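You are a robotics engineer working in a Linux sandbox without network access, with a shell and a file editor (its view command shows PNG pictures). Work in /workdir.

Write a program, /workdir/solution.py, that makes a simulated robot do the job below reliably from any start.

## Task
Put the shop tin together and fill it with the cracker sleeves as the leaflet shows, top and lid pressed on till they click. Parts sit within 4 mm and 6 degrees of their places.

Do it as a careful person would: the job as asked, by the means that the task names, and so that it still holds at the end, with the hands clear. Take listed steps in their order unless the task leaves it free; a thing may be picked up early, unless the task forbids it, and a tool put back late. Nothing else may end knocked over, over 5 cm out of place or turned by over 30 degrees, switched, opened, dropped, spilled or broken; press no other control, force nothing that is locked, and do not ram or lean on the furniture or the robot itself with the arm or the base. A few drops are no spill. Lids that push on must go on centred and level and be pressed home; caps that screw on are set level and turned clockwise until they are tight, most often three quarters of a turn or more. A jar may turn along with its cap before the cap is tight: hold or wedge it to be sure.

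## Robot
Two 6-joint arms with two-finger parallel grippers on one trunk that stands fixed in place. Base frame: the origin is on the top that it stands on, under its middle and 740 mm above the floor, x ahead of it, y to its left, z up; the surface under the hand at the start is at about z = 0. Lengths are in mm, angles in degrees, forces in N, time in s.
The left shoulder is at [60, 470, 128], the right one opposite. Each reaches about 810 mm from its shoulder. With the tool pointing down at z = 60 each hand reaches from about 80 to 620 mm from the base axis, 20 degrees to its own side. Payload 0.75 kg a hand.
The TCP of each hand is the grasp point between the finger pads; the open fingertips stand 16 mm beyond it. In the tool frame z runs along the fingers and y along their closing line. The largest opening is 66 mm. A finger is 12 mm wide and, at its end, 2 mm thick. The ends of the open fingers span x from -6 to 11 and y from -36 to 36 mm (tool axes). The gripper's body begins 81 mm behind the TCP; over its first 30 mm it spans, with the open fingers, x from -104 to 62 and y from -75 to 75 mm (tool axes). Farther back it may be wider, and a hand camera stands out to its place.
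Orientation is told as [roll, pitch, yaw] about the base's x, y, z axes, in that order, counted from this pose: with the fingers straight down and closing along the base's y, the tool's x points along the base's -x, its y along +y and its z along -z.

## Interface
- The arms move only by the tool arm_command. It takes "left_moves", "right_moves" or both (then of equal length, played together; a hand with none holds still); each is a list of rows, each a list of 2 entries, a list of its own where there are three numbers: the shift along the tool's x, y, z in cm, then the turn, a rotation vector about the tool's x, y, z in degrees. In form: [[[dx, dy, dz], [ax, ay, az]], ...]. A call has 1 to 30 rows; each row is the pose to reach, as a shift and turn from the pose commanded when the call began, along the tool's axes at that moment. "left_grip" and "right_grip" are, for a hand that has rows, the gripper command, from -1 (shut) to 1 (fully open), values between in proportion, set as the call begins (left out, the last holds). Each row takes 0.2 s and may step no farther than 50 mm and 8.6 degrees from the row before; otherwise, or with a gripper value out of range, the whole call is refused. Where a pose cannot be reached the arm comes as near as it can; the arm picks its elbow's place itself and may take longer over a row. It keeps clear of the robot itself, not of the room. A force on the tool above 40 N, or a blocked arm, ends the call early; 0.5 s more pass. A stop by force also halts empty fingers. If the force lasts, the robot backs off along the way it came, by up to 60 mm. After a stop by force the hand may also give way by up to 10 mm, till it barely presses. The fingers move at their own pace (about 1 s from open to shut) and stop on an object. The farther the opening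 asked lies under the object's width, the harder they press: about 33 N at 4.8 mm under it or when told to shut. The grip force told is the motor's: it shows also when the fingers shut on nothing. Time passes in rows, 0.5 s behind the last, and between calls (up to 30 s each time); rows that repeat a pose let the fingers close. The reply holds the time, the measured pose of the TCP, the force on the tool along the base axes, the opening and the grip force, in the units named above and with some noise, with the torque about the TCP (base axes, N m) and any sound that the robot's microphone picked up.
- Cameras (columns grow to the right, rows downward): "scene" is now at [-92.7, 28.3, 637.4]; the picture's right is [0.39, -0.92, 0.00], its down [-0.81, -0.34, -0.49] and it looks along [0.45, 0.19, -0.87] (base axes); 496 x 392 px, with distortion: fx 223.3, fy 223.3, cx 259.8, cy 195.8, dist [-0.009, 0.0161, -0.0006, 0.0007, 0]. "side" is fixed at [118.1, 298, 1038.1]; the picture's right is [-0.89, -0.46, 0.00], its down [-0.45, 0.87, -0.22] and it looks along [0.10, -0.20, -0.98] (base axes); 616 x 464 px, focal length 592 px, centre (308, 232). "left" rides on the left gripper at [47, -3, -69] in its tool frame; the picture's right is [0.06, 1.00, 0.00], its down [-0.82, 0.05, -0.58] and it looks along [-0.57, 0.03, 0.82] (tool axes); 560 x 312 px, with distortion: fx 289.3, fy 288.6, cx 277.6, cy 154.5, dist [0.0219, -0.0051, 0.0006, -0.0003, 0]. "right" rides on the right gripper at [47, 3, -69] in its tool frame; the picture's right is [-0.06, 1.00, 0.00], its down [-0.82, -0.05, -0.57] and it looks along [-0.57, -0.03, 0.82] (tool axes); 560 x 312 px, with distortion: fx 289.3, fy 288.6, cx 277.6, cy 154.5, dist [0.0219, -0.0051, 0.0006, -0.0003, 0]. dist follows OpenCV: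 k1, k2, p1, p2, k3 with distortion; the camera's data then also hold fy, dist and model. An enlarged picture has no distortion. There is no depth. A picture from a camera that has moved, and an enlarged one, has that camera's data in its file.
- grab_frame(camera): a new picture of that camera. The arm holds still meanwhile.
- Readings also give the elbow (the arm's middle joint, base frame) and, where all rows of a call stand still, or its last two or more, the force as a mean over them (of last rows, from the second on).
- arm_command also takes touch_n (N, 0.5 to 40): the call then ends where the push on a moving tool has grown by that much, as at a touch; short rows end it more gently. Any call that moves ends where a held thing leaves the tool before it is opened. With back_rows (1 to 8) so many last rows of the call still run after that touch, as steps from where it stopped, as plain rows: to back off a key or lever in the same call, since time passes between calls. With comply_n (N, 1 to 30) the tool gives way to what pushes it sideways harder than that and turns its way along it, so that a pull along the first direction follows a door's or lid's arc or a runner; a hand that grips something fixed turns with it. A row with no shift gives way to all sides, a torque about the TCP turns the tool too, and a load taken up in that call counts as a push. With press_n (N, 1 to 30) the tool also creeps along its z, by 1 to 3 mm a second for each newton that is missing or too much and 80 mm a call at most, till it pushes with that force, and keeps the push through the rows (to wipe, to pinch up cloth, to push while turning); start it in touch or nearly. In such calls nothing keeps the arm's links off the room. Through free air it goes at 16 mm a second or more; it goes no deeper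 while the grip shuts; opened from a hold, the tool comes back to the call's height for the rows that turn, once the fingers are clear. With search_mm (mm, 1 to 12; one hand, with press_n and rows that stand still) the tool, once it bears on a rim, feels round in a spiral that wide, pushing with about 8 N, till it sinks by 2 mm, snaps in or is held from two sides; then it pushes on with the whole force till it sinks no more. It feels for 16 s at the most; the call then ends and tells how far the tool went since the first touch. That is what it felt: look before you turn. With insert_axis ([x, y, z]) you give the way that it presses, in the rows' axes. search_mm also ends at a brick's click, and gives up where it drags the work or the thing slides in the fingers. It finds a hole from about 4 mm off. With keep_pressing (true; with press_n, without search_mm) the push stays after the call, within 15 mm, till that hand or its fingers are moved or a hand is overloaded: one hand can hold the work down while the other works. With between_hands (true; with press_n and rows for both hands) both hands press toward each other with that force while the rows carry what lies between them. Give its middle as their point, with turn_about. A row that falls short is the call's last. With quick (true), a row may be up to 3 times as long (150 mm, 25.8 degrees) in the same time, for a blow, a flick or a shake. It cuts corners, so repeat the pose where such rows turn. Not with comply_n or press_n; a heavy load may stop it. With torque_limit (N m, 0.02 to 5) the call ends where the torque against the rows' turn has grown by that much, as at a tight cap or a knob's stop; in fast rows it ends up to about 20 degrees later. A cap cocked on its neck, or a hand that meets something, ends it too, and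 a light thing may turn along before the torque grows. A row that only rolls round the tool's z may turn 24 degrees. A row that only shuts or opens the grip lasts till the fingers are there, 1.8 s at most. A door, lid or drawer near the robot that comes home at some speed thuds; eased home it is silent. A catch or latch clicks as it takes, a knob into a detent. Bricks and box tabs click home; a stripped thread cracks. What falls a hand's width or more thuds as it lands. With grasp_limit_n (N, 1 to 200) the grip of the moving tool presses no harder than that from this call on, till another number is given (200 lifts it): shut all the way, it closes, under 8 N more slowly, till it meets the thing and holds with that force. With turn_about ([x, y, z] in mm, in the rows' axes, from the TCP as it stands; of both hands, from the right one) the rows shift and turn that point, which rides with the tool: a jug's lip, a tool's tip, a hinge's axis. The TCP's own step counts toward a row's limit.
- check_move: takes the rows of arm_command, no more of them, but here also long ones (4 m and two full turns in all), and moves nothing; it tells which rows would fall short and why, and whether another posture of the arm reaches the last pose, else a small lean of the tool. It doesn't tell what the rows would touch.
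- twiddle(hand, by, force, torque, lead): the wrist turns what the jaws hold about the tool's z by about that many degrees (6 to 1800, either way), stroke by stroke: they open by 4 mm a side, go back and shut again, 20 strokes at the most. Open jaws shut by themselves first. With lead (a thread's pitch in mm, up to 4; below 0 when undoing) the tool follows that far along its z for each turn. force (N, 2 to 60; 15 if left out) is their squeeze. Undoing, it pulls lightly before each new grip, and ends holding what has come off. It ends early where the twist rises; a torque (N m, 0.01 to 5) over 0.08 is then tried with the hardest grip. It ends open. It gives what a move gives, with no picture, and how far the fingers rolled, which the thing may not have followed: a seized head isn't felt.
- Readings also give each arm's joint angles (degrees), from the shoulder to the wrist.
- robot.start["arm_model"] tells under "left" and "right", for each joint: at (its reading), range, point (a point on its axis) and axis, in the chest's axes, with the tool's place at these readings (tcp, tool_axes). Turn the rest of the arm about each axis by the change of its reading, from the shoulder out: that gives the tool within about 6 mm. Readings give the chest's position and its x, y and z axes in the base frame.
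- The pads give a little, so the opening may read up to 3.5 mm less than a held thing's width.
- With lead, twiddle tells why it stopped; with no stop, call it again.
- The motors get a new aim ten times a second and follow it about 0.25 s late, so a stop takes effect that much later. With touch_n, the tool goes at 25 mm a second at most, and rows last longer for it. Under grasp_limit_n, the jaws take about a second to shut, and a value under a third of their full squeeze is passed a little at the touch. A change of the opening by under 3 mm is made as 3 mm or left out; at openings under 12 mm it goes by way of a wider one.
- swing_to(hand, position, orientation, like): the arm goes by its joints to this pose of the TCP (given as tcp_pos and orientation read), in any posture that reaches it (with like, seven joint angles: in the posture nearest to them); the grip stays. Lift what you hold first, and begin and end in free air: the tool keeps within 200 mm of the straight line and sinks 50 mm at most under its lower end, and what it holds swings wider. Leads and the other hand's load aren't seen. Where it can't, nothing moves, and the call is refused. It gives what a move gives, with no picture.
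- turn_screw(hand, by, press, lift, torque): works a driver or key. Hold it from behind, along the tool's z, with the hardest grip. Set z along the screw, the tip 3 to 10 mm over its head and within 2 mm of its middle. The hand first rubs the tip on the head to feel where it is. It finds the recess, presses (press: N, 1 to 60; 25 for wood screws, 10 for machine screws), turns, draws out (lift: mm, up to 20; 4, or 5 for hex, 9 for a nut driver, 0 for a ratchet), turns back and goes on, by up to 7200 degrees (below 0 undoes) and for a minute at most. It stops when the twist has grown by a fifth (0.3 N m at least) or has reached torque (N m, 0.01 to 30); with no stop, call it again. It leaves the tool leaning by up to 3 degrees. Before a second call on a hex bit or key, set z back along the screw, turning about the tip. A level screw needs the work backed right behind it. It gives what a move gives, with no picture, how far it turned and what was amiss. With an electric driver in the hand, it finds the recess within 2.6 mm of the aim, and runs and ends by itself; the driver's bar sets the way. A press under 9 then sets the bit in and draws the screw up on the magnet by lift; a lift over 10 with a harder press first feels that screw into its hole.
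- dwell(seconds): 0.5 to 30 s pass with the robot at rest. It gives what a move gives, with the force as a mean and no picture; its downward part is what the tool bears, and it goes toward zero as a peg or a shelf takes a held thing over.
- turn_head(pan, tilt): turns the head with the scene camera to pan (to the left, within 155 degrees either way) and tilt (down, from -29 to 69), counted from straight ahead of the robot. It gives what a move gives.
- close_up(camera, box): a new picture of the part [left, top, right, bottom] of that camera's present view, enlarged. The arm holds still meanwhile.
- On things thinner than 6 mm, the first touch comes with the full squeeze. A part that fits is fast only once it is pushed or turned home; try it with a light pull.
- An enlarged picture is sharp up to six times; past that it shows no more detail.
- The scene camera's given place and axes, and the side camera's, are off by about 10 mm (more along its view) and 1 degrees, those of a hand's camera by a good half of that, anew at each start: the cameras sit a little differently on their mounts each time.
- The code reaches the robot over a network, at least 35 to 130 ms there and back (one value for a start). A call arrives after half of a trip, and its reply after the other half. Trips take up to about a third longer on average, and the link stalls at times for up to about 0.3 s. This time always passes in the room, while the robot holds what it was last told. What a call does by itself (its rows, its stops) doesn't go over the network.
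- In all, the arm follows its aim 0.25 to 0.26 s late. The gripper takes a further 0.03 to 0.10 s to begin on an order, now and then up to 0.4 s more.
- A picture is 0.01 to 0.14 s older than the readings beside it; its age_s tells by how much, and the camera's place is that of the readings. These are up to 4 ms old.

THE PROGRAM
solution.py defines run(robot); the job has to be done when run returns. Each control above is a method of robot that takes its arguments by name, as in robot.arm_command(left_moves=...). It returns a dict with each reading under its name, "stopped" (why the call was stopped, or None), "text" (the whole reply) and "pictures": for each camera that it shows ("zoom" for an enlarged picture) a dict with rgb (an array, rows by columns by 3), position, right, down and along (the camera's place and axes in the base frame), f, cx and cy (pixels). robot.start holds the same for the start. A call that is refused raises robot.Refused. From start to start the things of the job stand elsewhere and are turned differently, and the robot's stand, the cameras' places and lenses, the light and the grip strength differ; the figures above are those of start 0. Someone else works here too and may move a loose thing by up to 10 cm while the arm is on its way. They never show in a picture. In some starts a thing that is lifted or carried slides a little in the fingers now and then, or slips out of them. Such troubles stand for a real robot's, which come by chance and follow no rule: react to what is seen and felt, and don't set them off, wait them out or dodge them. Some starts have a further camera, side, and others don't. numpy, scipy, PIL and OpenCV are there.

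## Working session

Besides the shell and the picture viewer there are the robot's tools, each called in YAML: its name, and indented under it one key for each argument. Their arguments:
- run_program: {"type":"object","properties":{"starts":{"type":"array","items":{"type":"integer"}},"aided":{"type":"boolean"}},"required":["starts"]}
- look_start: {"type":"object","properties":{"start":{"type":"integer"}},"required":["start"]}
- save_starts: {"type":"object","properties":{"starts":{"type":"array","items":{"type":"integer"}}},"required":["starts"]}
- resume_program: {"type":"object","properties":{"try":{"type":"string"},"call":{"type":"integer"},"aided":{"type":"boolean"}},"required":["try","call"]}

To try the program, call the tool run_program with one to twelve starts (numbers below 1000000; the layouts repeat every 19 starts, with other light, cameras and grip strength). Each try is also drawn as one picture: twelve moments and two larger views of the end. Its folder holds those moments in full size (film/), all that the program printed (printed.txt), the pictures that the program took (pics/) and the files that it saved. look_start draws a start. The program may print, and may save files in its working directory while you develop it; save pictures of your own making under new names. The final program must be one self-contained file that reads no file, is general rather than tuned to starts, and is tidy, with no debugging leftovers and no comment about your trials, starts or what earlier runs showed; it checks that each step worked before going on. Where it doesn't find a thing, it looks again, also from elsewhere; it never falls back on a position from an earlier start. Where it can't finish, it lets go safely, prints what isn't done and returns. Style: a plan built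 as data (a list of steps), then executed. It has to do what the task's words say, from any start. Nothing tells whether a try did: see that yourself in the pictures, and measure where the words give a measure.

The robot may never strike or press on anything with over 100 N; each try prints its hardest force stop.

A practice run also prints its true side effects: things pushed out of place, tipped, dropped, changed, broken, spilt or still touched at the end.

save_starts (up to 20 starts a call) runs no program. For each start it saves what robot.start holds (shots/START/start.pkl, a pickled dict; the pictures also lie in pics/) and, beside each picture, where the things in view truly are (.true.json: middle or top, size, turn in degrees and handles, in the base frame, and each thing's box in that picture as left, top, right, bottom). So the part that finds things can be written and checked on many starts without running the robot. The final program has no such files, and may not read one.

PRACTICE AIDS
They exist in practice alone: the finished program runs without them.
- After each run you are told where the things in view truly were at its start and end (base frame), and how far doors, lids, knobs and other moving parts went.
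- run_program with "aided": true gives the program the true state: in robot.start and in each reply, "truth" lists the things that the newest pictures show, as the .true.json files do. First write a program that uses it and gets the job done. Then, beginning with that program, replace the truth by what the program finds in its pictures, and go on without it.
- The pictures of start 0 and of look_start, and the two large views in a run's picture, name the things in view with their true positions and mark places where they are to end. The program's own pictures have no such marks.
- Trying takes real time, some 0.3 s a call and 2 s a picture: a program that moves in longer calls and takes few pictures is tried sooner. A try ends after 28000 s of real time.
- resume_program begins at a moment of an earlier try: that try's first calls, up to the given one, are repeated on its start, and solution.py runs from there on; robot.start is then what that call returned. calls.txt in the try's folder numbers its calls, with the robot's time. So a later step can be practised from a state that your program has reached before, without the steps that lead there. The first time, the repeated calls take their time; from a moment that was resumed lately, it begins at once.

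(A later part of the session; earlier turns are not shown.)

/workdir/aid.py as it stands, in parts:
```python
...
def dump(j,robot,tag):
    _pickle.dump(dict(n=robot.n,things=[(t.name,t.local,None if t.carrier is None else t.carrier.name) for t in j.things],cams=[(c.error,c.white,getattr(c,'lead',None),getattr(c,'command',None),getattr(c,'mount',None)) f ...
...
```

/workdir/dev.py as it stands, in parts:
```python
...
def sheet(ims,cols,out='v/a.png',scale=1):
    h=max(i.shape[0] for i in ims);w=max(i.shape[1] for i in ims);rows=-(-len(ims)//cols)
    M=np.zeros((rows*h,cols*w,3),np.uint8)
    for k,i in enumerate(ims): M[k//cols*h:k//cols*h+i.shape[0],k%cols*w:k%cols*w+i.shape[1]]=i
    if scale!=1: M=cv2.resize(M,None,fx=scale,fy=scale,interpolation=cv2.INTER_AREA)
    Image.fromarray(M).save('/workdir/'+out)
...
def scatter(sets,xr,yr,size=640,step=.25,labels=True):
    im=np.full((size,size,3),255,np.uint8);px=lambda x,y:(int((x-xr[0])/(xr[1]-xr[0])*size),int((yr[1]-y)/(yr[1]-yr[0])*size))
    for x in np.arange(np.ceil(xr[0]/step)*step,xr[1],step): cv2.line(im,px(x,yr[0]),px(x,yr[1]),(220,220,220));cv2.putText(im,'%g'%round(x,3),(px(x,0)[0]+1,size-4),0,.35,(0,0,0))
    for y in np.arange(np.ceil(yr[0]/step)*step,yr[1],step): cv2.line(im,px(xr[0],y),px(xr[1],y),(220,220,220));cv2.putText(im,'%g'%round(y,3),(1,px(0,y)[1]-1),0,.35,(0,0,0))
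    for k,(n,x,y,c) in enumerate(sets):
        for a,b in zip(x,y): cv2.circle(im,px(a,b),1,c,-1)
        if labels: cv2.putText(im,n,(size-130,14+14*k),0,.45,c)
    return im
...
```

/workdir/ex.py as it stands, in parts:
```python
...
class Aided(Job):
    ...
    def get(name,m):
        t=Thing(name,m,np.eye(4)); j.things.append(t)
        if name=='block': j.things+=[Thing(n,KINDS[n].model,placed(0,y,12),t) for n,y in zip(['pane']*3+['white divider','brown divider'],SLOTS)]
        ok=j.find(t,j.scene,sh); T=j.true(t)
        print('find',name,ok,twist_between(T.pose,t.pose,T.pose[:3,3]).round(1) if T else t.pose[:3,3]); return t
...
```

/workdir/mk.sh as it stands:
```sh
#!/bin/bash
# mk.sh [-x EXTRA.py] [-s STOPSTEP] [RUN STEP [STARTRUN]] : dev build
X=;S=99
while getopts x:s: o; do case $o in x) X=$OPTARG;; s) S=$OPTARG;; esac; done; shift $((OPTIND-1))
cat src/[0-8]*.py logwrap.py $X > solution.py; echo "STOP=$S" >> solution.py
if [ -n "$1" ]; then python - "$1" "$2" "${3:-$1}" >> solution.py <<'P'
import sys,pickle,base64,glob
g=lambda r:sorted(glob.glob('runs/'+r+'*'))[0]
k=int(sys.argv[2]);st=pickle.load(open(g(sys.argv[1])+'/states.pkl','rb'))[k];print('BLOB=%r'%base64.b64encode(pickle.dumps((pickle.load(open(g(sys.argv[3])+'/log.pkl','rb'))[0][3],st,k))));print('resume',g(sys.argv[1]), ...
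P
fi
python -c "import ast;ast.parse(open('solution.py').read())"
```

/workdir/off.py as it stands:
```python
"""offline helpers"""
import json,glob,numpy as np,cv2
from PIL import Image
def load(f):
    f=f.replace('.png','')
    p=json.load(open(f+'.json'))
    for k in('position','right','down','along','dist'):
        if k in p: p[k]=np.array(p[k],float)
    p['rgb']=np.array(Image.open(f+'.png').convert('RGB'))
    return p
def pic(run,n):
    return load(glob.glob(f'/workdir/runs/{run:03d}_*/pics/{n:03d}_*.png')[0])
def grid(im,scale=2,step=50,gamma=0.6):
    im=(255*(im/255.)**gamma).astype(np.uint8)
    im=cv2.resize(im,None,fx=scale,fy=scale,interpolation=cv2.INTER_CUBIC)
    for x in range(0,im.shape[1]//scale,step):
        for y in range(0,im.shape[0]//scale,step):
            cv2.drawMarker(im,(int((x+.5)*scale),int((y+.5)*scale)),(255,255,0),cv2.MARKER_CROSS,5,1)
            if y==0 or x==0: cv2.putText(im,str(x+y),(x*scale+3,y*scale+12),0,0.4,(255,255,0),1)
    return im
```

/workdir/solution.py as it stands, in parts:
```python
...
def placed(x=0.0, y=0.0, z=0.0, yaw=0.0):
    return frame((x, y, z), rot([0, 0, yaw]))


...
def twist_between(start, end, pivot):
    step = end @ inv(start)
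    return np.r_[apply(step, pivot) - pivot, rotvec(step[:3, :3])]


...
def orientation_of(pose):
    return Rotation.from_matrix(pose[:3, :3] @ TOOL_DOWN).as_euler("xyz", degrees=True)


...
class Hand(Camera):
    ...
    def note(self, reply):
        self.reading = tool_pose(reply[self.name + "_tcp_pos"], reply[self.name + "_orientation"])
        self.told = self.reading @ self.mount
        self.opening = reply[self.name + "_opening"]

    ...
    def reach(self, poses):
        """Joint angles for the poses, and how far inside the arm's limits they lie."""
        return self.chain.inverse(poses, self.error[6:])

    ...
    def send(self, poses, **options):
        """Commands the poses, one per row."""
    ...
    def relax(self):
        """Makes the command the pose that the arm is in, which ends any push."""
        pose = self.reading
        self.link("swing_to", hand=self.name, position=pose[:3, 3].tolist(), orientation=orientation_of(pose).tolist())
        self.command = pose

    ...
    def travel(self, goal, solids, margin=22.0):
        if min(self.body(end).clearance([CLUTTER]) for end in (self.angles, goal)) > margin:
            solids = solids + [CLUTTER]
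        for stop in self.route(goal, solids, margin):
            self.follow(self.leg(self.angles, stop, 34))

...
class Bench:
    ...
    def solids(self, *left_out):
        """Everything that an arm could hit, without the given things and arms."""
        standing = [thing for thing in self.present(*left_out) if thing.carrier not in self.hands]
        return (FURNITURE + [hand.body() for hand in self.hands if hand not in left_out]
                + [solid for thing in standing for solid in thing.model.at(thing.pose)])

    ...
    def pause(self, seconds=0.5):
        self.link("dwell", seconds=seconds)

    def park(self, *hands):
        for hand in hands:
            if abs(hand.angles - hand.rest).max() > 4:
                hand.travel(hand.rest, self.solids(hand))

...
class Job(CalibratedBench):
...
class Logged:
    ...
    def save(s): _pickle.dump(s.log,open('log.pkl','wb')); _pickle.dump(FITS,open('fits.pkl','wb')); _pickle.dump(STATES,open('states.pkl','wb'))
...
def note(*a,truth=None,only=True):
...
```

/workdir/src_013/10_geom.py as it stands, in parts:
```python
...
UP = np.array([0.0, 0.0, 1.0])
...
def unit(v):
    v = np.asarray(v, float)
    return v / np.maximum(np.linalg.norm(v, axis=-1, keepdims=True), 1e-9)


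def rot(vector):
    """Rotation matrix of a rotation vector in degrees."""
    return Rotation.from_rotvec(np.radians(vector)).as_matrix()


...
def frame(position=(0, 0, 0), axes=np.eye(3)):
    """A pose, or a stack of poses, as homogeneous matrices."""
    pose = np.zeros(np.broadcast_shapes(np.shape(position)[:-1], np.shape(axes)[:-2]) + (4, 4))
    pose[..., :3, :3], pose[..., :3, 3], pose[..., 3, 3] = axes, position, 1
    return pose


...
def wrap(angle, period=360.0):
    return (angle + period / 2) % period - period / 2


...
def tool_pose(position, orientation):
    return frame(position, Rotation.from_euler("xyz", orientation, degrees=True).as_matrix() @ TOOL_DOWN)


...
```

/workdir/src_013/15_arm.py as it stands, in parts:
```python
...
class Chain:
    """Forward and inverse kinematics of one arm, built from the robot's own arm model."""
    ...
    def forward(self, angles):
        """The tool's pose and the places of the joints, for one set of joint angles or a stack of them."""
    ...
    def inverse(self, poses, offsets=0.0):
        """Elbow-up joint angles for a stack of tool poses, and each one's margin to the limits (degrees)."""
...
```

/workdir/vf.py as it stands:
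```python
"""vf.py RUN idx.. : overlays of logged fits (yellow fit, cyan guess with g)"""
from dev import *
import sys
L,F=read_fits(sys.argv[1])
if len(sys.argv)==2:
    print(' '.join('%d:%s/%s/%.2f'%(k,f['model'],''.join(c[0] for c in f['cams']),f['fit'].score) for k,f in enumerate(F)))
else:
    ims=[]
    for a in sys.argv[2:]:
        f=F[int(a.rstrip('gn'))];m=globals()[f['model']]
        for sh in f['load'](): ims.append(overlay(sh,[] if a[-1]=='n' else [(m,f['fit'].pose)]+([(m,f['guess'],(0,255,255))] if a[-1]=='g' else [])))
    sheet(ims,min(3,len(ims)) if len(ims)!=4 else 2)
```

```bash
cd /workdir; grep -h "releas\|take .* sleeve\|check .* sleeve\|down" runs/015_start1[246]/out.txt | grep -A4 "sleeve" | grep -v "^--" | cut -d' ' -f3- | cut -c1-110; cat tr.py
```

```text
take pink sleeve right lean 0 cost 1.37
down drop 4 left 0.45
release true [-29.7 32.5 71] tilt 1 est [-30.4 30.9 72.9] 0.18
released true [-29.7 32.5 67] tilt 0 est [-31 31 67] 0
check pink sleeve 0.8 422 [-0.9 1.6 1.2 0 0 0] 2 T- [6.3 0.2 0] tilt 0
take pink sleeve right lean 24 cost 8.1
down drop 10 left 3.44
release true [32.6 -30.3 77] tilt 1 est [33.1 -31.4 80.4] 0.59
released true [33.7 -31.3 67] tilt 0 est [31 -31 67] 0
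check pink sleeve 0.77 445 [0.4 2.7 1.7 0 0 0] 2 T- [7.4 2.4 0] tilt 0
take green sleeve left lean 12 cost 2.59
down drop 6 left 1.56
release true [29.4 30.6 73] tilt 0 est [30.8 30.7 74.4] 0.1
released true [29.4 30.6 67] tilt 0 est [31 31 67] 0
check green sleeve 0.85 406 [0.3 -1.5 3 0 0 0] 2 T- [7.3 -2.5 0] tilt 0
take green sleeve right lean 12 cost 6.04
down drop 14 left -1.21
release true [-30.5 -29.6 81] tilt 0 est [-31 -30.8 83.3] 0.18
released true [-30.5 -29.6 67] tilt 0 est [-31 -31 67] 0
check green sleeve 0.86 415 [-0.2 1.1 1 0 0 0] 2 T- [6.3 0 0] tilt 0
down drop 14 left 0.41
down drop 16 left 2.79
down drop 16 left 0.9
down drop 0 left 5.52
take pink sleeve right lean 48 cost 10.35
down drop 4 left -0.05
release true [-31.4 30.6 70] tilt 0 est [-31 31 73.1] 0.09
released true [-32.7 30 67] tilt 0 est [-31 31 67] 0
check pink sleeve 0.73 448 [-0.6 1 1.9 0 0 0] 2 T- [2 -0.8 0] tilt 0
take pink sleeve right lean 24 cost 6.65
down drop 14 left 0.79
release true [33 -32.2 80] tilt 0 est [32.7 -31.9 80.8] 0.36
released true [33 -32.2 67] tilt 0 est [31 -31 67] 0
check pink sleeve 0.76 449 [-0.2 -2.6 1.8 0 0 0] 2 T- [2.5 -4.2 0] tilt 0
take green sleeve left lean 12 cost 2.08
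down drop 6 left -2.74
release true [28.7 32.1 69] tilt 1 est [28.7 31.9 71.4] 0.63
released true [30 32.7 67] tilt 0 est [31 31 67] 0
check green sleeve 0.8 430 [1.6 1.1 1.5 0 0 0] 2 T- [4.1 -1.1 0] tilt 0
take green sleeve left lean 36 cost 8.77
down drop 14 left 1.66
release true [-29.7 -31.8 81] tilt 0 est [-29.7 -31 83.2] 0.11
released true [-29.7 -31.8 67] tilt 0 est [-31 -31 67] 0
check green sleeve 0.77 461 [0.1 -1.2 1.2 0 0 0] 2 T- [3 -3.3 0] tilt 0
down drop 8 left 3.16
down drop 16 left -1.14
down drop 14 left 1.35
down drop 0 left 3.01
take pink sleeve left lean 0 cost 0.1
down drop 12 left 1.83
release true [-32.4 33.8 77] tilt 2 est [-30.7 31.6 81.2] 0.07
released true [-31.3 31.9 67] tilt 0 est [-31 31 67] 0
check pink sleeve 0.81 410 [1.5 -0.1 0.5 0 0 0] 2 T- [-1.2 -2.3 0] tilt 0
take pink sleeve right lean 12 cost 5.35
down drop 18 left -0.7
release true [34.4 -32.7 82] tilt 1 est [33.9 -33 85.9] 0.84
released true [34.4 -32.7 67] tilt 0 est [31 -31 67] 0
check pink sleeve 0.75 443 [-2.4 -3.5 3.3 0 0 0] 2 T- [-4.6 -4.8 0] tilt 0
take green sleeve right lean 12 cost 2.59
down drop 14 left 1.37
release true [31.8 32.3 77] tilt 0 est [32.7 31.2 80.2] 0.52
released true [31.8 32.3 67] tilt 0 est [31 31 67] 0
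check green sleeve 0.87 411 [0.1 -1.3 3.3 0 0 0] 2 T- [-1.7 -3.4 0] tilt 0
take green sleeve right lean 24 cost 7.84
down drop 26 left 0.47
release true [-33.9 -31.4 91] tilt 0 est [-31.2 -32 94.9] 0.38
released true [-32.9 -31.4 67] tilt 0 est [-31 -31 67] 0
check green sleeve 0.71 460 [-1.4 1.6 3.1 0 0 0] 2 T- [-2 0.2 0] tilt 0
"""tr.py RUN FROM TO NAME : truth of a thing in the true tin's frame, and hand readings, per call"""
from dev import *
import sys
run=sorted(glob.glob('runs/'+sys.argv[1]+'*'))[0];L=pickle.load(open(run+'/log.pkl','rb'))
a,b=map(int,sys.argv[2:4]);name=sys.argv[4];side=sys.argv[5]
tin=[t for l in L[:a] for t in l[3].get('truth',[]) if t['name']=='blue shop tin'][-1];T=inv(placed(*tin['centre'][:2],0,tin['yaw']))
np.set_printoptions(suppress=True,precision=1,linewidth=200)
for n,c,kw,r,dt in L[a:b+1]:
    s='%d %s'%(n,c[:5])
    if side+'_tcp_pos' in r:
        P=T@tool_pose(r[side+'_tcp_pos'],r[side+'_orientation'])
        s+=' tcp%s z%s y%s F%s op %.1f'%(P[:3,3],np.round(P[:3,2]*57.3,1),np.round(P[:3,1],2),T[:3,:3]@r[side+'_force'],r[side+'_opening'])
    if c in('close_up','grab_frame'):
        s='%d pic '%n+' '.join('%s tilt %s'%(apply(T,t['centre']),t['tilt']) for t in r.get('truth',[]) if name in t['name'] and np.hypot(*apply(T,t['centre'])[:2])<90)
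    print(s)
```

```bash
cd /workdir && python - <<'EOF'
from dev import *
L=pickle.load(open('runs/015_start14/log.pkl','rb'));prev=None
for l in L:
    tr=l[3].get('truth')
    if not tr or l[0]<380: continue
    b=[t for t in tr if t['name']=='brown divider'];T=[t for t in tr if t['name']=='blue shop tin']
    if b and T:
        v=round(wrap(b[0]['yaw']-T[0]['yaw']-90,180))
        if v!=prev: print(l[0],v,b[0]['centre'],b[0]['tilt'],end=' | ')
        prev=v
EOF
echo; grep -n "brown\|==" runs/015_start14/out.txt | tail -14 | cut -c1-130; sed -n '/== 4/,/== 5/p' runs/015_start18/out.txt | cut -c1-130
```

```text
380 82 [455.0, 262.0, 62.0] 0 | 410 0 [310.0, 65.0, 197.0] 0 | 689 2 [305.0, 63.0, 54.0] 2 | 690 3 [305.0, 63.0, 54.0] 2 | 691 4 [305.0, 64.0, 54.0] 1 | 693 5 [305.0, 63.0, 54.0] 0 | 
53:244/388 f119 == 5 fit the left pane real 523
66:316/495 f139 == 6 fit the white divider real 654
78:386/595 f156 == 7 fit the brown divider real 776
83:391/595 f160 take brown divider left lean 0 cost 0.74
87:418/636 f166 watch brown divider 0.69 369 [2 2.2 0.4 -0.4 0 0.3] z 146.27 open 1.7 T- [5.2 -0.1 0.2] tilt 0
89:428/646 f170 watch brown divider 0.7 369 [-0.3 0.1 -0.2 0 0.1 0] z 134 open 1.7 T- [3.2 -2 -0.2] tilt 0
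91:437/655 f174 watch brown divider 0.73 360 [-0.4 0.1 0.5 0.1 0 0] z 103.68 open 1.7 T- [2.5 -2.2 -0.2] tilt 0
93:454/685 f177 check brown divider 0.52 290 [0.8 -1.8 0.5 -0.1 -0.2 -0.1] 2 T- [3.3 -4.2 0] tilt 0
94:455/690 f177 == 8 put a pink sleeve in at the back left real 883
108:545/816 f194 == 9 put a pink sleeve in at the front right real 1024
122:632/935 f211 == 10 put a green sleeve in at the back right real 1161
136:714/1047 f228 == 11 put a green sleeve in at the front left real 1288
150:797/1159 f245 == 12 put the top on and press it till it clicks real 1407
170:899/1306 f270 == 13 put the lid on and press it till it clicks real 1553
193/288 f118 == 4 fit the right pane real 429
194/288 f118 take pane left lean 48 cost 12.79
200/299 f119 confirm block 0.53 870 [0.03 -0.13 -0.03] T- [0.4 1.7 0] tilt 0
205/305 f120 confirm block 0.53 681 [0.07 -0.08 0] T- [0.3 1.8 0] tilt 0
221/339 f121 confirm tin 0.49 1054 [1 -0.2 -0.2] T- [1.2 1.3 0.5] tilt 0
223/339 f124 watch pane 0.45 168 [-0.9 -1.5 1.8 -0.4 0 -0.3] z 132.21 open 2 T- [0.2 1.3 0.6] tilt 1
238/358 f125 confirm tin 0.49 1017 [0.02 -0.27 -0.1] T- [0.2 1.5 0.5] tilt 0
240/358 f128 watch pane 0.38 167 [0.2 -0.4 0.1 0 -0.1 0.1] z 122.74 open 2 T- [1.1 2.1 -0.6] tilt 0
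253/376 f129 confirm tin 0.47 803 [0 -0.08 0.05] T- [0.2 2.8 0.5] tilt 0
255/376 f132 watch pane 0.36 86 [0.1 -0.1 4.8 2.8 -1.9 -2.3] z 98.2 open 2 T- [0.7 2.3 -1.4] tilt 1
259/385 f132 held up [1.9 2.5 -7.9] left 33.11
259/385 f132 down drop 18 left 33.96
259/385 f132 TROUBLE the pane sticks on its way down
275/419 f133 confirm tin 0.49 1078 [0.23 0.98 0.16] T- [1.2 2.9 0.5] tilt 0
277/419 f136 watch pane 0.35 172 [-1.3 -2.1 -2.8 -1.3 0.6 1.4] z 127.4 open 2 T- [2.4 5.7 -7.2] tilt 3
292/438 f137 confirm tin 0.49 1049 [0.09 0.06 0.02] T- [0.9 1.9 0.5] tilt 0
294/438 f140 watch pane 0.4 169 [1.4 1.9 -2.5 -1.3 1 1.1] z 118.15 open 2 T- [3.1 6.7 -3.7] tilt 2
303/451 f141 confirm tin 0.47 807 [0.06 0.08 0.05] T- [0.9 1.9 0.5] tilt 0
305/451 f144 watch pane 0.22 126 [-0.1 -1.4 0.8 -0.5 -0.1 -0.2] z 92.3 open 2 T- [0.7 2.6 -1.5] tilt 1
305/451 f144 TROUBLE the pane is not to be made out in the hand
321/486 f145 confirm tin 0.49 1080 [-0.08 -0.06 -0.07] T- [0.8 1.8 0.5] tilt 0
323/486 f148 watch pane 0.43 168 [-0.5 0.1 0 -0.2 0.1 -0.1] z 132.73 open 2 T- [0.9 3 -0.7] tilt 0
329/492 f149 confirm tin 0.47 1039 [-0.03 0.02 0.03] T- [0.9 1.8 0.5] tilt 0
331/492 f152 watch pane 0.39 168 [0.5 0.2 0 0.1 -0.1 0] z 120.95 open 2 T- [1.2 2.5 -1] tilt 0
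344/510 f153 confirm tin 0.47 810 [-0.02 0.11 0.06] T- [0.9 2.8 0.5] tilt 0
346/510 f156 watch pane 0.21 131 [-0.3 -2.2 0.3 -0.6 0 -0.2] z 92.03 open 2 T- [1.7 1.7 -1.7] tilt 1
346/510 f156 TROUBLE the pane is not to be made out in the hand
362/545 f157 confirm tin 0.48 1051 [0.15 0.02 -0.04] T- [0.9 2.7 0.5] tilt 0
364/545 f160 watch pane 0.44 168 [0.1 0.1 -0.1 -0.1 0.1 -0.3] z 130.75 open 2 T- [1.3 3 -0.9] tilt 1
375/559 f161 confirm tin 0.46 1024 [-0.09 -0.22 -0.06] T- [0.8 2.7 0.5] tilt 0
377/559 f164 watch pane 0.38 168 [-0.4 -0.6 0.3 0 0 0.1] z 122.67 open 2 T- [0.5 2.3 -0.4] tilt 0
390/576 f165 confirm tin 0.46 797 [0.17 0.1 0.13] T- [0.9 2.9 0.5] tilt 0
392/576 f168 watch pane 0.34 83 [0.8 -0.3 1.8 1.1 -1 -1.5] z 94.46 open 2 T- [1.8 2.6 -1.7] tilt 0
398/589 f168 down drop 18 left 1.6
408/606 f171 check pane 0.36 110 [2.4 1 -0.8 -0.5 -0.5 0.6] 2 T- [3.1 3.1 0] tilt 0
409/610 f171 == 5 fit the left pane real 835
```

```bash
cd /workdir && python vf.py 015_start18 130 132 144 && python tr.py 015_start14 680 700 "green cracker" left | cut -c1-150
```

```text
680 arm_c tcp[ 29.5  30.2 234. ] z[ 10.4  -7.7 -55.8] y[ 0.4  0.9 -0. ] F[16.7  6.1  4.7] op 47.9
681 arm_c tcp[ 29.   29.9 228.2] z[ 10.4  -7.7 -55.8] y[ 0.4  0.9 -0. ] F[16.5  5.5  4.7] op 47.9
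682 arm_c tcp[ 29.   29.6 221. ] z[ 10.5  -7.7 -55.8] y[ 0.4  0.9 -0. ] F[17.3  6.7  4.4] op 47.9
683 dwell tcp[ 28.8  29.5 221.1] z[ 10.5  -7.7 -55.8] y[ 0.4  0.9 -0. ] F[16.2  4.7  3.8] op 47.9
684 pic [ 28.4  31.2 160. ] tilt 1
685 pic [ 28.4  31.2 160. ] tilt 1
686 pic [ 28.4  31.2 160. ] tilt 1
687 pic [ 28.4  31.2 160. ] tilt 1
688 pic [ 28.4  31.2 160. ] tilt 1
689 arm_c tcp[ 27.4  28.3 203.3] z[  9.7  -8.1 -55.9] y[ 0.4  0.9 -0.1] F[10.2  3.1  0.6] op 47.9
690 arm_c tcp[ 27.9  29.5 188.2] z[  9.8  -7.8 -55.9] y[ 0.4  0.9 -0.1] F[16.1  6.   3.9] op 47.9
691 arm_c tcp[ 27.5  29.3 177. ] z[  9.8  -7.8 -55.9] y[ 0.4  0.9 -0.1] F[15.7  5.2  2.8] op 47.9
692 arm_c tcp[ 27.7  29.  165.6] z[ 10.   -7.8 -55.9] y[ 0.4  0.9 -0.1] F[14.8  5.9  1.7] op 47.9
693 arm_c tcp[ 28.   28.6 152.8] z[ 10.4  -7.8 -55.8] y[ 0.4  0.9 -0. ] F[13.9  4.5  1.4] op 47.9
694 arm_c tcp[ 28.6  29.1 140.5] z[ 10.3  -7.7 -55.8] y[ 0.4  0.9 -0. ] F[1.  0.4 2.6] op 47.9
695 arm_c tcp[ 28.1  29.5 128.9] z[ 10.6  -7.5 -55.8] y[ 0.4  0.9 -0. ] F[3.5 0.5 3.1] op 47.9
696 arm_c tcp[ 31.7  30.8 133.5] z[ 11.5  -7.2 -55.7] y[ 0.4  0.9 -0. ] F[ 3.5  0.2 -3.7] op 47.9
697 arm_c tcp[ 28.3  29.7 129.1] z[ 10.8  -7.5 -55.8] y[ 0.4  0.9 -0. ] F[13.   5.2  0.5] op 47.9
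698 arm_c tcp[ 31.3  30.4 134.7] z[ 11.6  -7.3 -55.6] y[ 0.4  0.9 -0. ] F[-2.2 -1.  -6.2] op 47.9
699 arm_c tcp[ 31.9  31.2 134.2] z[ 11.7  -7.3 -55.6] y[ 0.4  0.9 -0. ] F[-3.6 -1.9  1.9] op 47.9
700 arm_c tcp[ 30.2  30.7 129.8] z[ 11.   -7.5 -55.7] y[ 0.4  0.9 -0. ] F[ 2.1 -0.3  2. ] op 47.9
```

View /workdir/v/a.png

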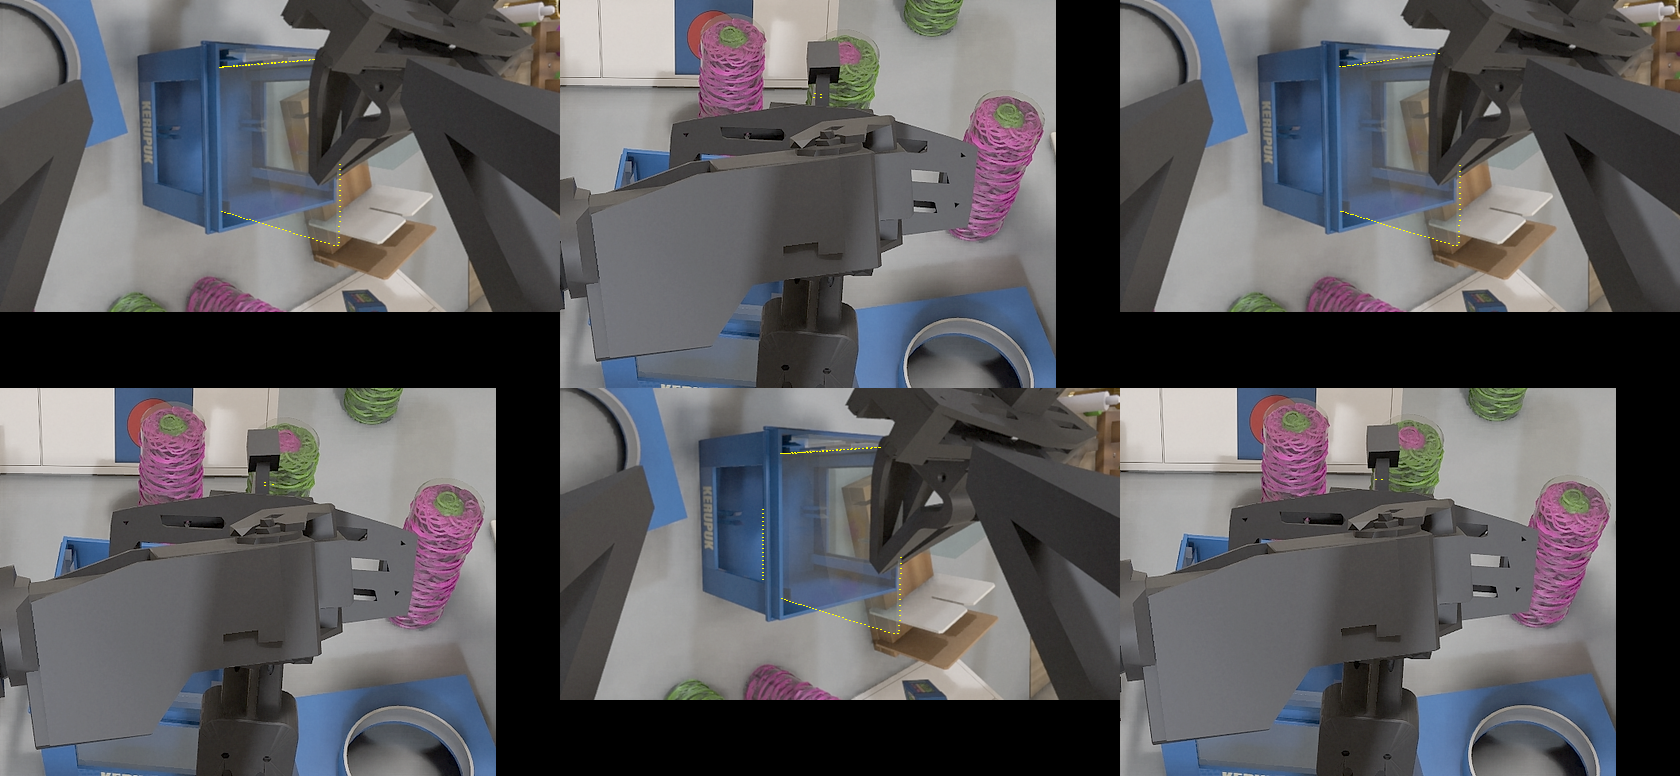

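```bash
cd /workdir && cat > sv2.py <<'EOF'
"""dataset: per arm_command, commanded joint path and joint readings before/after"""
from dev import *
import sys
out=[]
for run in sorted(glob.glob('runs/01[345]*')):
    try: L=pickle.load(open(run+'/log.pkl','rb'))
    except Exception: continue
    st=L[0][3]
    for side in('left','right'):
        ch=Chain(st['arm_model'][side],frame(st['chest position'],np.array(st['chest axes']).T))
        rd=lambda r:tool_pose(r[side+'_tcp_pos'],r[side+'_orientation'])
        cmd=prev=rd(st);seq=[];t0=0
        for n,c,kw,r,dt in L[1:]:
            if side+'_tcp_pos' not in r: continue
            now=rd(r);e=dict(n=n,call=c,t=r['clock'],dt=r['clock']-t0,q=ch.inverse(now)[0][0],q0=ch.inverse(prev)[0][0],open=r[side+'_opening'],path=None,special=False,F=r[side+'_force'])
            if c=='swing_to' and kw['hand']==side: cmd=tool_pose(kw['position'],kw['orientation']);e['special']=True
            if c=='arm_command' and side+'_moves' in kw:
                P=np.array([cmd]+[cmd@frame(np.array(a)*10,rot(b)) for a,b in kw[side+'_moves']]);e['path']=ch.inverse(P)[0];cmd=P[-1]
                if r['stopped'] or 'out of reach' in r['text']: cmd=now;e['special']=True
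                if 'press_n' in kw: e['special']=True
            e['cmd']=ch.inverse(cmd)[0][0];e['z']=now[2,3];seq.append(e);prev=now;t0=r['clock']
            if 'press_n' in kw and side+'_moves' in kw: e['press']=True
        out.append(dict(run=run[5:],side=side,seq=seq,model=st['arm_model'][side],chest=frame(st['chest position'],np.array(st['chest axes']).T)))
pickle.dump(out,open('servo.pkl','wb'))
EOF
python sv2.py && python - <<'EOF'
from dev import *
np.set_printoptions(suppress=True,precision=2,linewidth=200,sign=' ')
D=pickle.load(open('servo.pkl','rb'))
d=[d for d in D if d['run']=='015_start14' and d['side']=='left'][0]
for e in d['seq']:
    if 672<=e['n']<=702 and e['call']!='close_up': print(e['n'],e['call'][:3],'dcmd',(e['path'][-1]-e['path'][0]) if e['path'] is not None else '','dq',e['q']-e['q0'],'lead',e['cmd']-e['q'])
print(e['q'])
EOF
```

```text
672 arm dcmd [-0.43  2.19 -0.24  0.5   0.39  0.05] dq [-0.2   0.28 -0.27  0.46  0.65  0.16] lead [-0.2  -0.34 -0.96  0.25  0.17 -0.05]
673 arm dcmd [-0.07  0.25 -0.15 -0.46 -0.5  -0.33] dq [-0.04  0.4  -0.26 -0.14 -0.13 -0.08] lead [-0.23 -0.49 -0.85 -0.08 -0.2  -0.29]
674 arm dcmd [-0.04 -2.05  1.25 -0.    0.46  0.  ] dq [-0.14 -0.02 -0.15 -0.05  0.39 -0.01] lead [-0.13 -2.52  0.55 -0.03 -0.13 -0.28]
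675 arm dcmd [ 0.34 -0.05  0.17  0.38 -0.4   0.  ] dq [ 0.11 -0.04  0.28  0.02 -0.07 -0.12] lead [ 0.09 -2.53  0.44  0.34 -0.45 -0.15]
676 arm dcmd [ 0.01 -0.   -1.37  0.06 -0.19  0.25] dq [ 0.02 -0.02 -0.59  0.25 -0.39  0.04] lead [ 0.08 -2.51 -0.34  0.14 -0.26  0.06]
677 arm dcmd [-0.27 -0.    1.32 -0.4   0.34  0.07] dq [-0.13  0.    0.03 -0.13  0.38  0.05] lead [-0.06 -2.51  0.95 -0.14 -0.3   0.08]
678 arm dcmd [ 0.01 -0.57  2.14 -0.03 -1.58 -0.6 ] dq [-0.   -0.18  2.89 -0.31 -1.68 -0.41] lead [-0.06 -2.91  0.2   0.13 -0.21 -0.12]
679 arm dcmd [ 0.01 -0.48  2.07  0.27 -1.53 -0.22] dq [ 0.01 -0.07  1.33  0.11 -0.86 -0.01] lead [-0.06 -3.32  0.94  0.29 -0.88 -0.33]
680 arm dcmd [ 0.2  -0.4   1.94 -0.03 -1.47 -0.21] dq [-0.02 -0.79  2.56  0.04 -1.81 -0.34] lead [ 0.17 -2.93  0.32  0.21 -0.54 -0.2 ]
681 arm dcmd [ 0.02 -0.34  1.82 -0.   -1.42 -0.2 ] dq [ 0.03 -0.52  1.98 -0.05 -1.48 -0.05] lead [ 0.15 -2.75  0.15  0.26 -0.47 -0.36]
682 arm dcmd [ 0.02 -0.28  1.72 -0.04 -1.37 -0.19] dq [ 0.02 -0.43  2.11  0.02 -1.74 -0.58] lead [ 0.15 -2.6  -0.23  0.2  -0.11  0.03]
683 dwe dcmd  dq [ 0.   -0.03  0.03 -0.   -0.    0.  ] lead [ 0.15 -2.56 -0.27  0.2  -0.1   0.03]
689 arm dcmd [ 0.01 -0.41  4.29 -0.   -3.   -0.71] dq [ 0.01 -0.2   3.69  0.19 -2.58 -0.71] lead [ 0.14 -2.77  0.32  0.01 -0.53  0.03]
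690 arm dcmd [ 0.01 -0.28  2.88 -0.28 -2.7  -0.38] dq [-0.   -0.16  3.13 -0.27 -3.07 -0.43] lead [ 0.15 -2.89  0.08 -0.   -0.16  0.07]
691 arm dcmd [ 0.01 -0.13  2.64  0.35 -2.61  0.01] dq [ 0.01 -0.16  2.4   0.07 -2.21 -0.02] lead [ 0.15 -2.87  0.32  0.29 -0.56  0.1 ]
692 arm dcmd [ 0.01 -0.    2.43  0.07 -2.53 -0.74] dq [ 0.01 -0.07  2.31  0.14 -2.4  -0.53] lead [ 0.14 -2.8   0.44  0.21 -0.69 -0.12]
693 arm dcmd [ 0.01  0.12  2.24  0.09 -2.46 -0.36] dq [ 0.   -0.09  2.65  0.25 -2.92 -0.63] lead [ 0.15 -2.59  0.03  0.05 -0.22  0.15]
694 arm dcmd [ 0.01  2.28  2.07 -0.   -2.4  -0.02] dq [ 0.03  0.51  1.51 -0.1  -1.91 -0.01] lead [ 0.12 -0.82  0.58  0.15 -0.71  0.14]
695 arm dcmd [-0.25 -0.    1.91  0.22 -2.34 -0.69] dq [-0.03  0.04  2.2   0.06 -2.53 -0.56] lead [-0.1  -0.86  0.29  0.3  -0.53  0.01]
696 arm dcmd [-0.03 -1.75 -1.45 -0.01  0.17  0.39] dq [-0.02  0.   -0.8   0.03 -0.15  0.19] lead [-0.1  -2.62 -0.36  0.27 -0.21  0.21]
697 arm dcmd [ 0.01 -0.08  1.31  0.07  0.06  0.11] dq [-0.03 -0.12  0.98  0.07 -0.14  0.21] lead [-0.07 -2.57 -0.03  0.28 -0.01  0.12]
698 arm dcmd [ 0.01 -0.   -1.23 -0.    0.17 -0.48] dq [ 0.01 -0.06 -0.91  0.05  0.21 -0.05] lead [-0.07 -2.51 -0.35  0.22 -0.05 -0.31]
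699 arm dcmd [ 0.01  2.13  0.   -0.   -0.    0.01] dq [-0.07  0.11 -0.07  0.05 -0.13 -0.29] lead [ 0.01 -0.5  -0.28  0.18  0.08 -0.01]
700 arm dcmd [ 0.16 -0.    0.82 -0.37  0.01  0.42] dq [-0.02  0.27  0.35  0.02  0.09 -0.02] lead [ 0.19 -0.77  0.2  -0.21  0.    0.43]
701 arm dcmd [ 0.07 -2.1  -0.8  -0.07  0.04  0.24] dq [ 0.04 -0.06 -0.01 -0.35  0.14  0.45] lead [ 0.22 -2.81 -0.59  0.07 -0.1   0.21]
[  8.59 -35.36 106.46   1.93 107.01  12.73]
```

```bash
cd /workdir && cat > sv3.py <<'EOF'
from dev import *
np.set_printoptions(suppress=True,precision=2,linewidth=200,sign=' ')
D=pickle.load(open('servo.pkl','rb'))
def moves(d,j,least=1.0):
    out=[]
    for e in d['seq']:
        if e['path'] is None or e['special']: continue
        dp=np.diff(e['path'][:,j]);k=np.nonzero(abs(dp)>1e-3)[0]
        if not len(k): continue
        s=np.sign(dp[k[-1]]);i=k[-1]
        while i>0 and dp[i-1]*s>=-1e-3: i-=1
        run=abs(e['path'][-1,j]-e['path'][i,j])
        if (abs(e['q'][j]-e['q0'][j])>least and i==0) or run>5: out.append((e,s,abs(dp[k[-1]])))
    return out
if __name__=='__main__':
  ims=[]
  for key in (('015_start14','left'),('015_start16','right')):
    d=[d for d in D if (d['run'],d['side'])==key][0]
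    for j in (1,2,4):
        M=moves(d,j);q=np.array([e['q'][j] for e,s,v in M]);l=np.array([(e['cmd']-e['q'])[j] for e,s,v in M]);S=np.array([s for e,s,v in M]);V=np.array([v for e,s,v in M])
        sets=[('j%d %s%s'%(j+1,'+-'[int(s<0)],'fast' if f else 'slow'),q[(S==s)&((V>1.2)==f)],l[(S==s)&((V>1.2)==f)],c) for s,f,c in((1,False,(255,0,0)),(1,True,(255,160,0)),(-1,False,(0,0,255)),(-1,True,(0,190,190)))]
        im=scatter([(n,x/40,y,c) for n,x,y,c in sets],(q.min()/40,q.max()/40),(-3.5,1.5) if j==1 else (-1.5,1.5),size=520,step=.5);ims.append(im)
  sheet(ims,3)
EOF
python sv3.py
```

```text
(no output)
```

View /workdir/v/a.png

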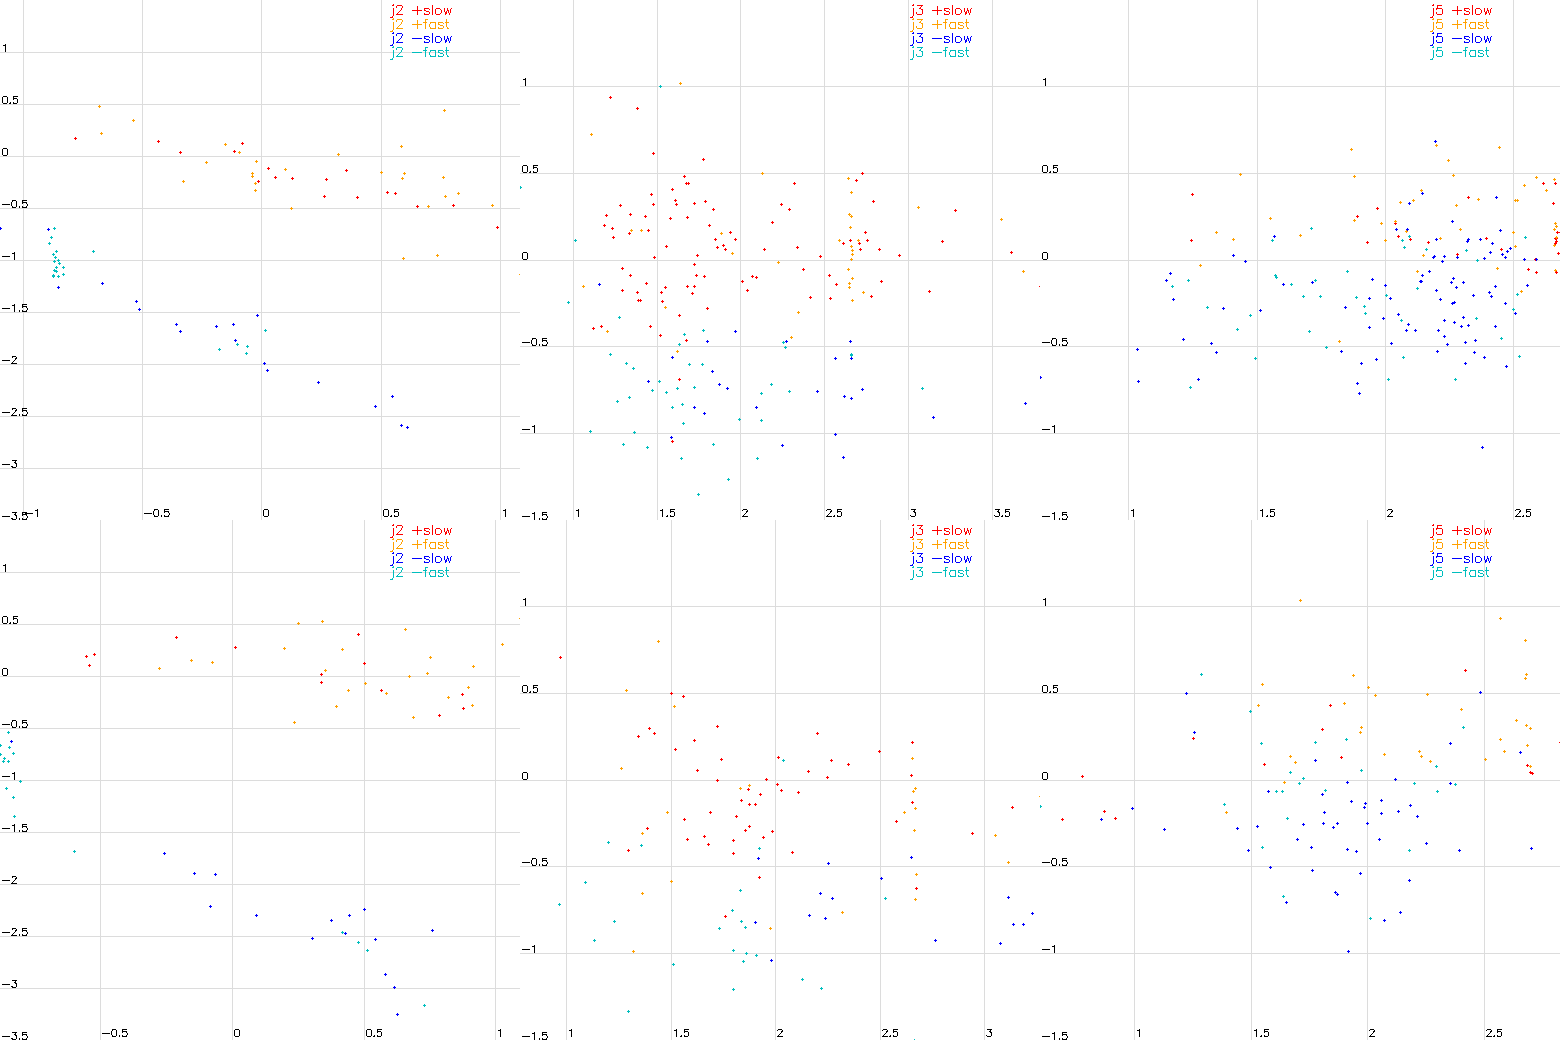

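```bash
cd /workdir && cat > sv4.py <<'EOF'
from sv3 import *
def feats(d,ch,e,s,v,j):
    T,pl=ch.forward(e['q']);w=pl[4];tip=T[:3,3];hand=(w+tip)/2
    ax=np.cross(UP,unit((w-pl[1])*[1,1,0]));arm=lambda p,k:np.cross(p-pl[k],-UP)@ax/300
    g={1:arm(pl[2],1)*.5+arm(w,1)*.5+arm(hand,1)*.5,2:arm(w,2)*.6+arm(hand,2)*.5,4:arm(hand,4)}.get(j,0)
    return [1,s,g,g*s,s*min(v,6)]
for j in range(6):
    res=[];C=[];ac=[];rr=[]
    for d in D:
        M=moves(d,j)
        if len(M)<40: continue
        ch=Chain(d['model'],d['chest'])
        X=np.array([feats(d,ch,*m,j) for m in M]);y=np.array([(e['cmd']-e['q'])[j] for e,s,v in M]);w=np.ones(len(y))
        for _ in range(4): c=np.linalg.lstsq(X*w[:,None],y*w,rcond=None)[0];r=y-X@c;w=1/np.sqrt(1+(r/.4)**2)
        C.append(c);res.append(1.48*np.median(abs(r)));t=np.array([e['t'] for e,s,v in M]);S=X[:,1];r=np.clip(r,-.7,.7)
        k=(np.diff(t)<3)&(S[1:]==S[:-1]);ac+=list(zip(r[1:][k],r[:-1][k]))
        for (e,s,v),x in zip(M,r): e.setdefault('r',{})[j]=(x,s,v)
    C=np.array(C);print('j',j+1,'res %.2f'%np.median(res),'autocorr %.2f'%np.corrcoef(np.array(ac).T)[0,1],'coef',np.median(C,0),'sd',C.std(0))
for a,b in((1,2),(2,4),(1,4),(0,3),(0,5),(3,5)):
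    P=np.array([(e['r'][a][0],e['r'][b][0],e['r'][a][1]*e['r'][b][1]) for d in D for e in d['seq'] if a in e.get('r',{}) and b in e.get('r',{})])
    print(a+1,b+1,[round(np.corrcoef(P[P[:,2]==s,:2].T)[0,1],2) for s in(1,-1)])
still=[abs(e['q']-e['q0']) for d in D for e in d['seq'] if e['path'] is not None and not e['special'] and abs(np.ptp(e['path'],axis=0)).max()<1e-3]
print('still',np.percentile(still,[50,90],axis=0))
still=[abs(e['q']-e['q0']) for d in D for e in d['seq'] if e['call']=='dwell']
print('dwell',np.percentile(still,[50,90,99],axis=0))
EOF
python sv4.py
```

```text
j 1 res 0.16 autocorr 0.28 coef [-0.02  0.13  0.    0.    0.03] sd [ 0.04  0.06  0.    0.    0.03]
j 2 res 0.18 autocorr 0.18 coef [-0.09  0.41 -0.69  0.37  0.01] sd [ 0.08  0.1   0.06  0.07  0.02]
j 3 res 0.29 autocorr 0.30 coef [ 0.14  0.31 -0.45  0.09  0.02] sd [ 0.65  0.59  0.58  0.53  0.02]
j 4 res 0.21 autocorr 0.39 coef [ 0.07  0.08  0.    0.    0.07] sd [ 0.05  0.06  0.    0.    0.02]
j 5 res 0.24 autocorr 0.31 coef [-0.    0.19 -0.68 -0.1   0.01] sd [ 0.06  0.06  0.46  0.42  0.02]
j 6 res 0.24 autocorr 0.20 coef [-0.02  0.09  0.    0.    0.03] sd [ 0.05  0.09  0.    0.    0.03]
2 3 [np.float64(-0.62), np.float64(-0.8)]
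3 5 [np.float64(-0.66), np.float64(-0.85)]
2 5 [np.float64(0.71), np.float64(0.35)]
1 4 [np.float64(-0.16), np.float64(-0.35)]
1 6 [np.float64(0.76), np.float64(0.65)]
4 6 [np.float64(-0.34), np.float64(-0.54)]
still [[ 0.03  0.04  0.06  0.03  0.05  0.05]
 [ 0.16  0.17  0.21  0.2   0.22  0.26]]
dwell [[ 0.01  0.02  0.02  0.    0.02  0.01]
 [ 0.03  0.06  0.1   0.06  0.08  0.06]
 [ 0.08  0.11  0.18  0.13  0.16  0.15]]
```

```bash
cd /workdir && cat > ex4.py <<'EOF'
def run(robot):
    global R,T0
    T0=_time.time();R=Logged(robot);j=Job(R)
    for h in j.hands: h.relax()
    j.park(*j.hands);h=j.hands[1]
    P=tool_pose([300,-120,200],[0,-15,0]);h.travel(h.reach(P)[0][0],j.solids(h))
    A,B=P,placed(4,3,4)@P
    def swing(p):
        j.link("swing_to",hand=h.name,position=p[:3,3].tolist(),orientation=orientation_of(p).tolist());h.command=p
    ways={'1row':lambda p:h.send([p]),'4rows':lambda p:h.send([p]*4),'12rows':lambda p:h.send([p]*12),'touch':lambda p:h.send([p]*2,touch_n=35),'swing':swing}
    for name,go in ways.items():
        out=[];t=R.clock
        for k in range(28):
            go((A,B)[k%2]);a=h.reading;j.pause();out.append(np.r_[twist_between((A,B)[k%2],h.reading,P[:3,3]),(h.reading-a)[:3,3]])
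        out=np.array(out)[2:]
        note(name,'sd',np.sqrt((out[::2].var(0)+out[1::2].var(0))/2),'band',(out[::2].mean(0)-out[1::2].mean(0))[:3],'t',(R.clock-t)/28)
    R.save()
EOF
./mk.sh -x ex4.py && sed -i 's/^STOP=99$//' solution.py && tail -3 solution.py
```

```text
        note(name,'sd',np.sqrt((out[::2].var(0)+out[1::2].var(0))/2),'band',(out[::2].mean(0)-out[1::2].mean(0))[:3],'t',(R.clock-t)/28)
    R.save()
```

run_program:
  starts: [14]
  aided: true

```text
start 14: the program ran to its end; ended at 361 s after 285 calls; force stops 0; side effects: none; picture: runs/016_start14/film.png
truly, at the start (base frame, mm): blue shop tin middle [307.0, 63.0, 58.0], turned -69.0 degrees; clear pane middle [282.0, 225.0, 74.0], turned -78.0 degrees; clear pane middle [326.0, 234.0, 74.0], turned -78.0 degrees; clear pane middle [370.0, 244.0, 74.0], turned -78.0 degrees; white divider middle [411.0, 253.0, 62.0], turned -78.0 degrees; brown divider middle [455.0, 262.0, 62.0], turned -78.0 degrees; green cracker sleeve middle [126.0, 80.0, 63.0], turned -128.0 degrees; green cracker sleeve middle [476.0, -32.0, 63.0], turned -156.0 degrees; pink cracker sleeve middle [552.0, -284.0, 63.0], turned -85.0 degrees; pink cracker sleeve middle [468.0, -167.0, 63.0], turned -133.0 degrees; blue tin top middle [341.0, -139.0, 26.0], turned 4.0 degrees; red tin lid middle [236.0, 422.0, 20.0], turned -124.0 degrees; slotted block middle [367.0, 243.0, 17.0], turned -78.0 degrees; small green cracker middle [356.0, -285.0, 14.0], turned -20.0 degrees; small green cracker middle [271.0, -285.0, 14.0], turned -90.0 degrees; small green cracker middle [441.0, -285.0, 14.0], turned 50.0 degrees
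truly, at the end (base frame, mm): blue shop tin middle [307.0, 63.0, 58.0], turned -69.0 degrees; clear pane middle [282.0, 225.0, 74.0], turned -78.0 degrees; clear pane middle [326.0, 234.0, 74.0], turned -78.0 degrees; clear pane middle [370.0, 244.0, 74.0], turned -78.0 degrees; white divider middle [411.0, 253.0, 62.0], turned -78.0 degrees; brown divider middle [455.0, 262.0, 62.0], turned -78.0 degrees; green cracker sleeve middle [126.0, 80.0, 63.0], turned -128.0 degrees; green cracker sleeve middle [476.0, -32.0, 63.0], turned -156.0 degrees; pink cracker sleeve middle [552.0, -284.0, 63.0], turned -85.0 degrees; pink cracker sleeve middle [468.0, -167.0, 63.0], turned -133.0 degrees; blue tin top middle [341.0, -139.0, 26.0], turned 4.0 degrees; red tin lid middle [236.0, 422.0, 20.0], turned -124.0 degrees; small green cracker middle [271.0, -285.0, 14.0], turned -90.0 degrees; small green cracker middle [356.0, -285.0, 14.0], turned -20.0 degrees; small green cracker middle [441.0, -285.0, 14.0], turned 50.0 degrees; cracker board middle [356.0, -328.0, 4.0], turned -90.0 degrees
```

```bash
cd /workdir && cat runs/016*/out.txt
```

```text
61/65 f-1 1row sd [0.25 0.33 0.64 0.08 0.06 0.05 0.08 0.11 0.25] band [3.1 1.7 -0.5] t 1.86
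117/134 f-1 4rows sd [0.37 0.28 0.53 0.07 0.05 0.04 0.04 0.03 0.04] band [2.8 1.3 -1.4] t 2.46
173/248 f-1 12rows sd [0.36 0.38 0.86 0.07 0.05 0.03 0.04 0.04 0.04] band [2.5 1.2 -1.8] t 4.07
229/307 f-1 touch sd [0.35 0.3 0.93 0.06 0.04 0.04 0.05 0.04 0.06] band [3 1.7 -0.8] t 2.12
285/360 f-1 swing sd [0.14 0.14 0.26 0.04 0 0.02 0.11 0.07 0.17] band [3.3 1.9 -0.5] t 1.91
```

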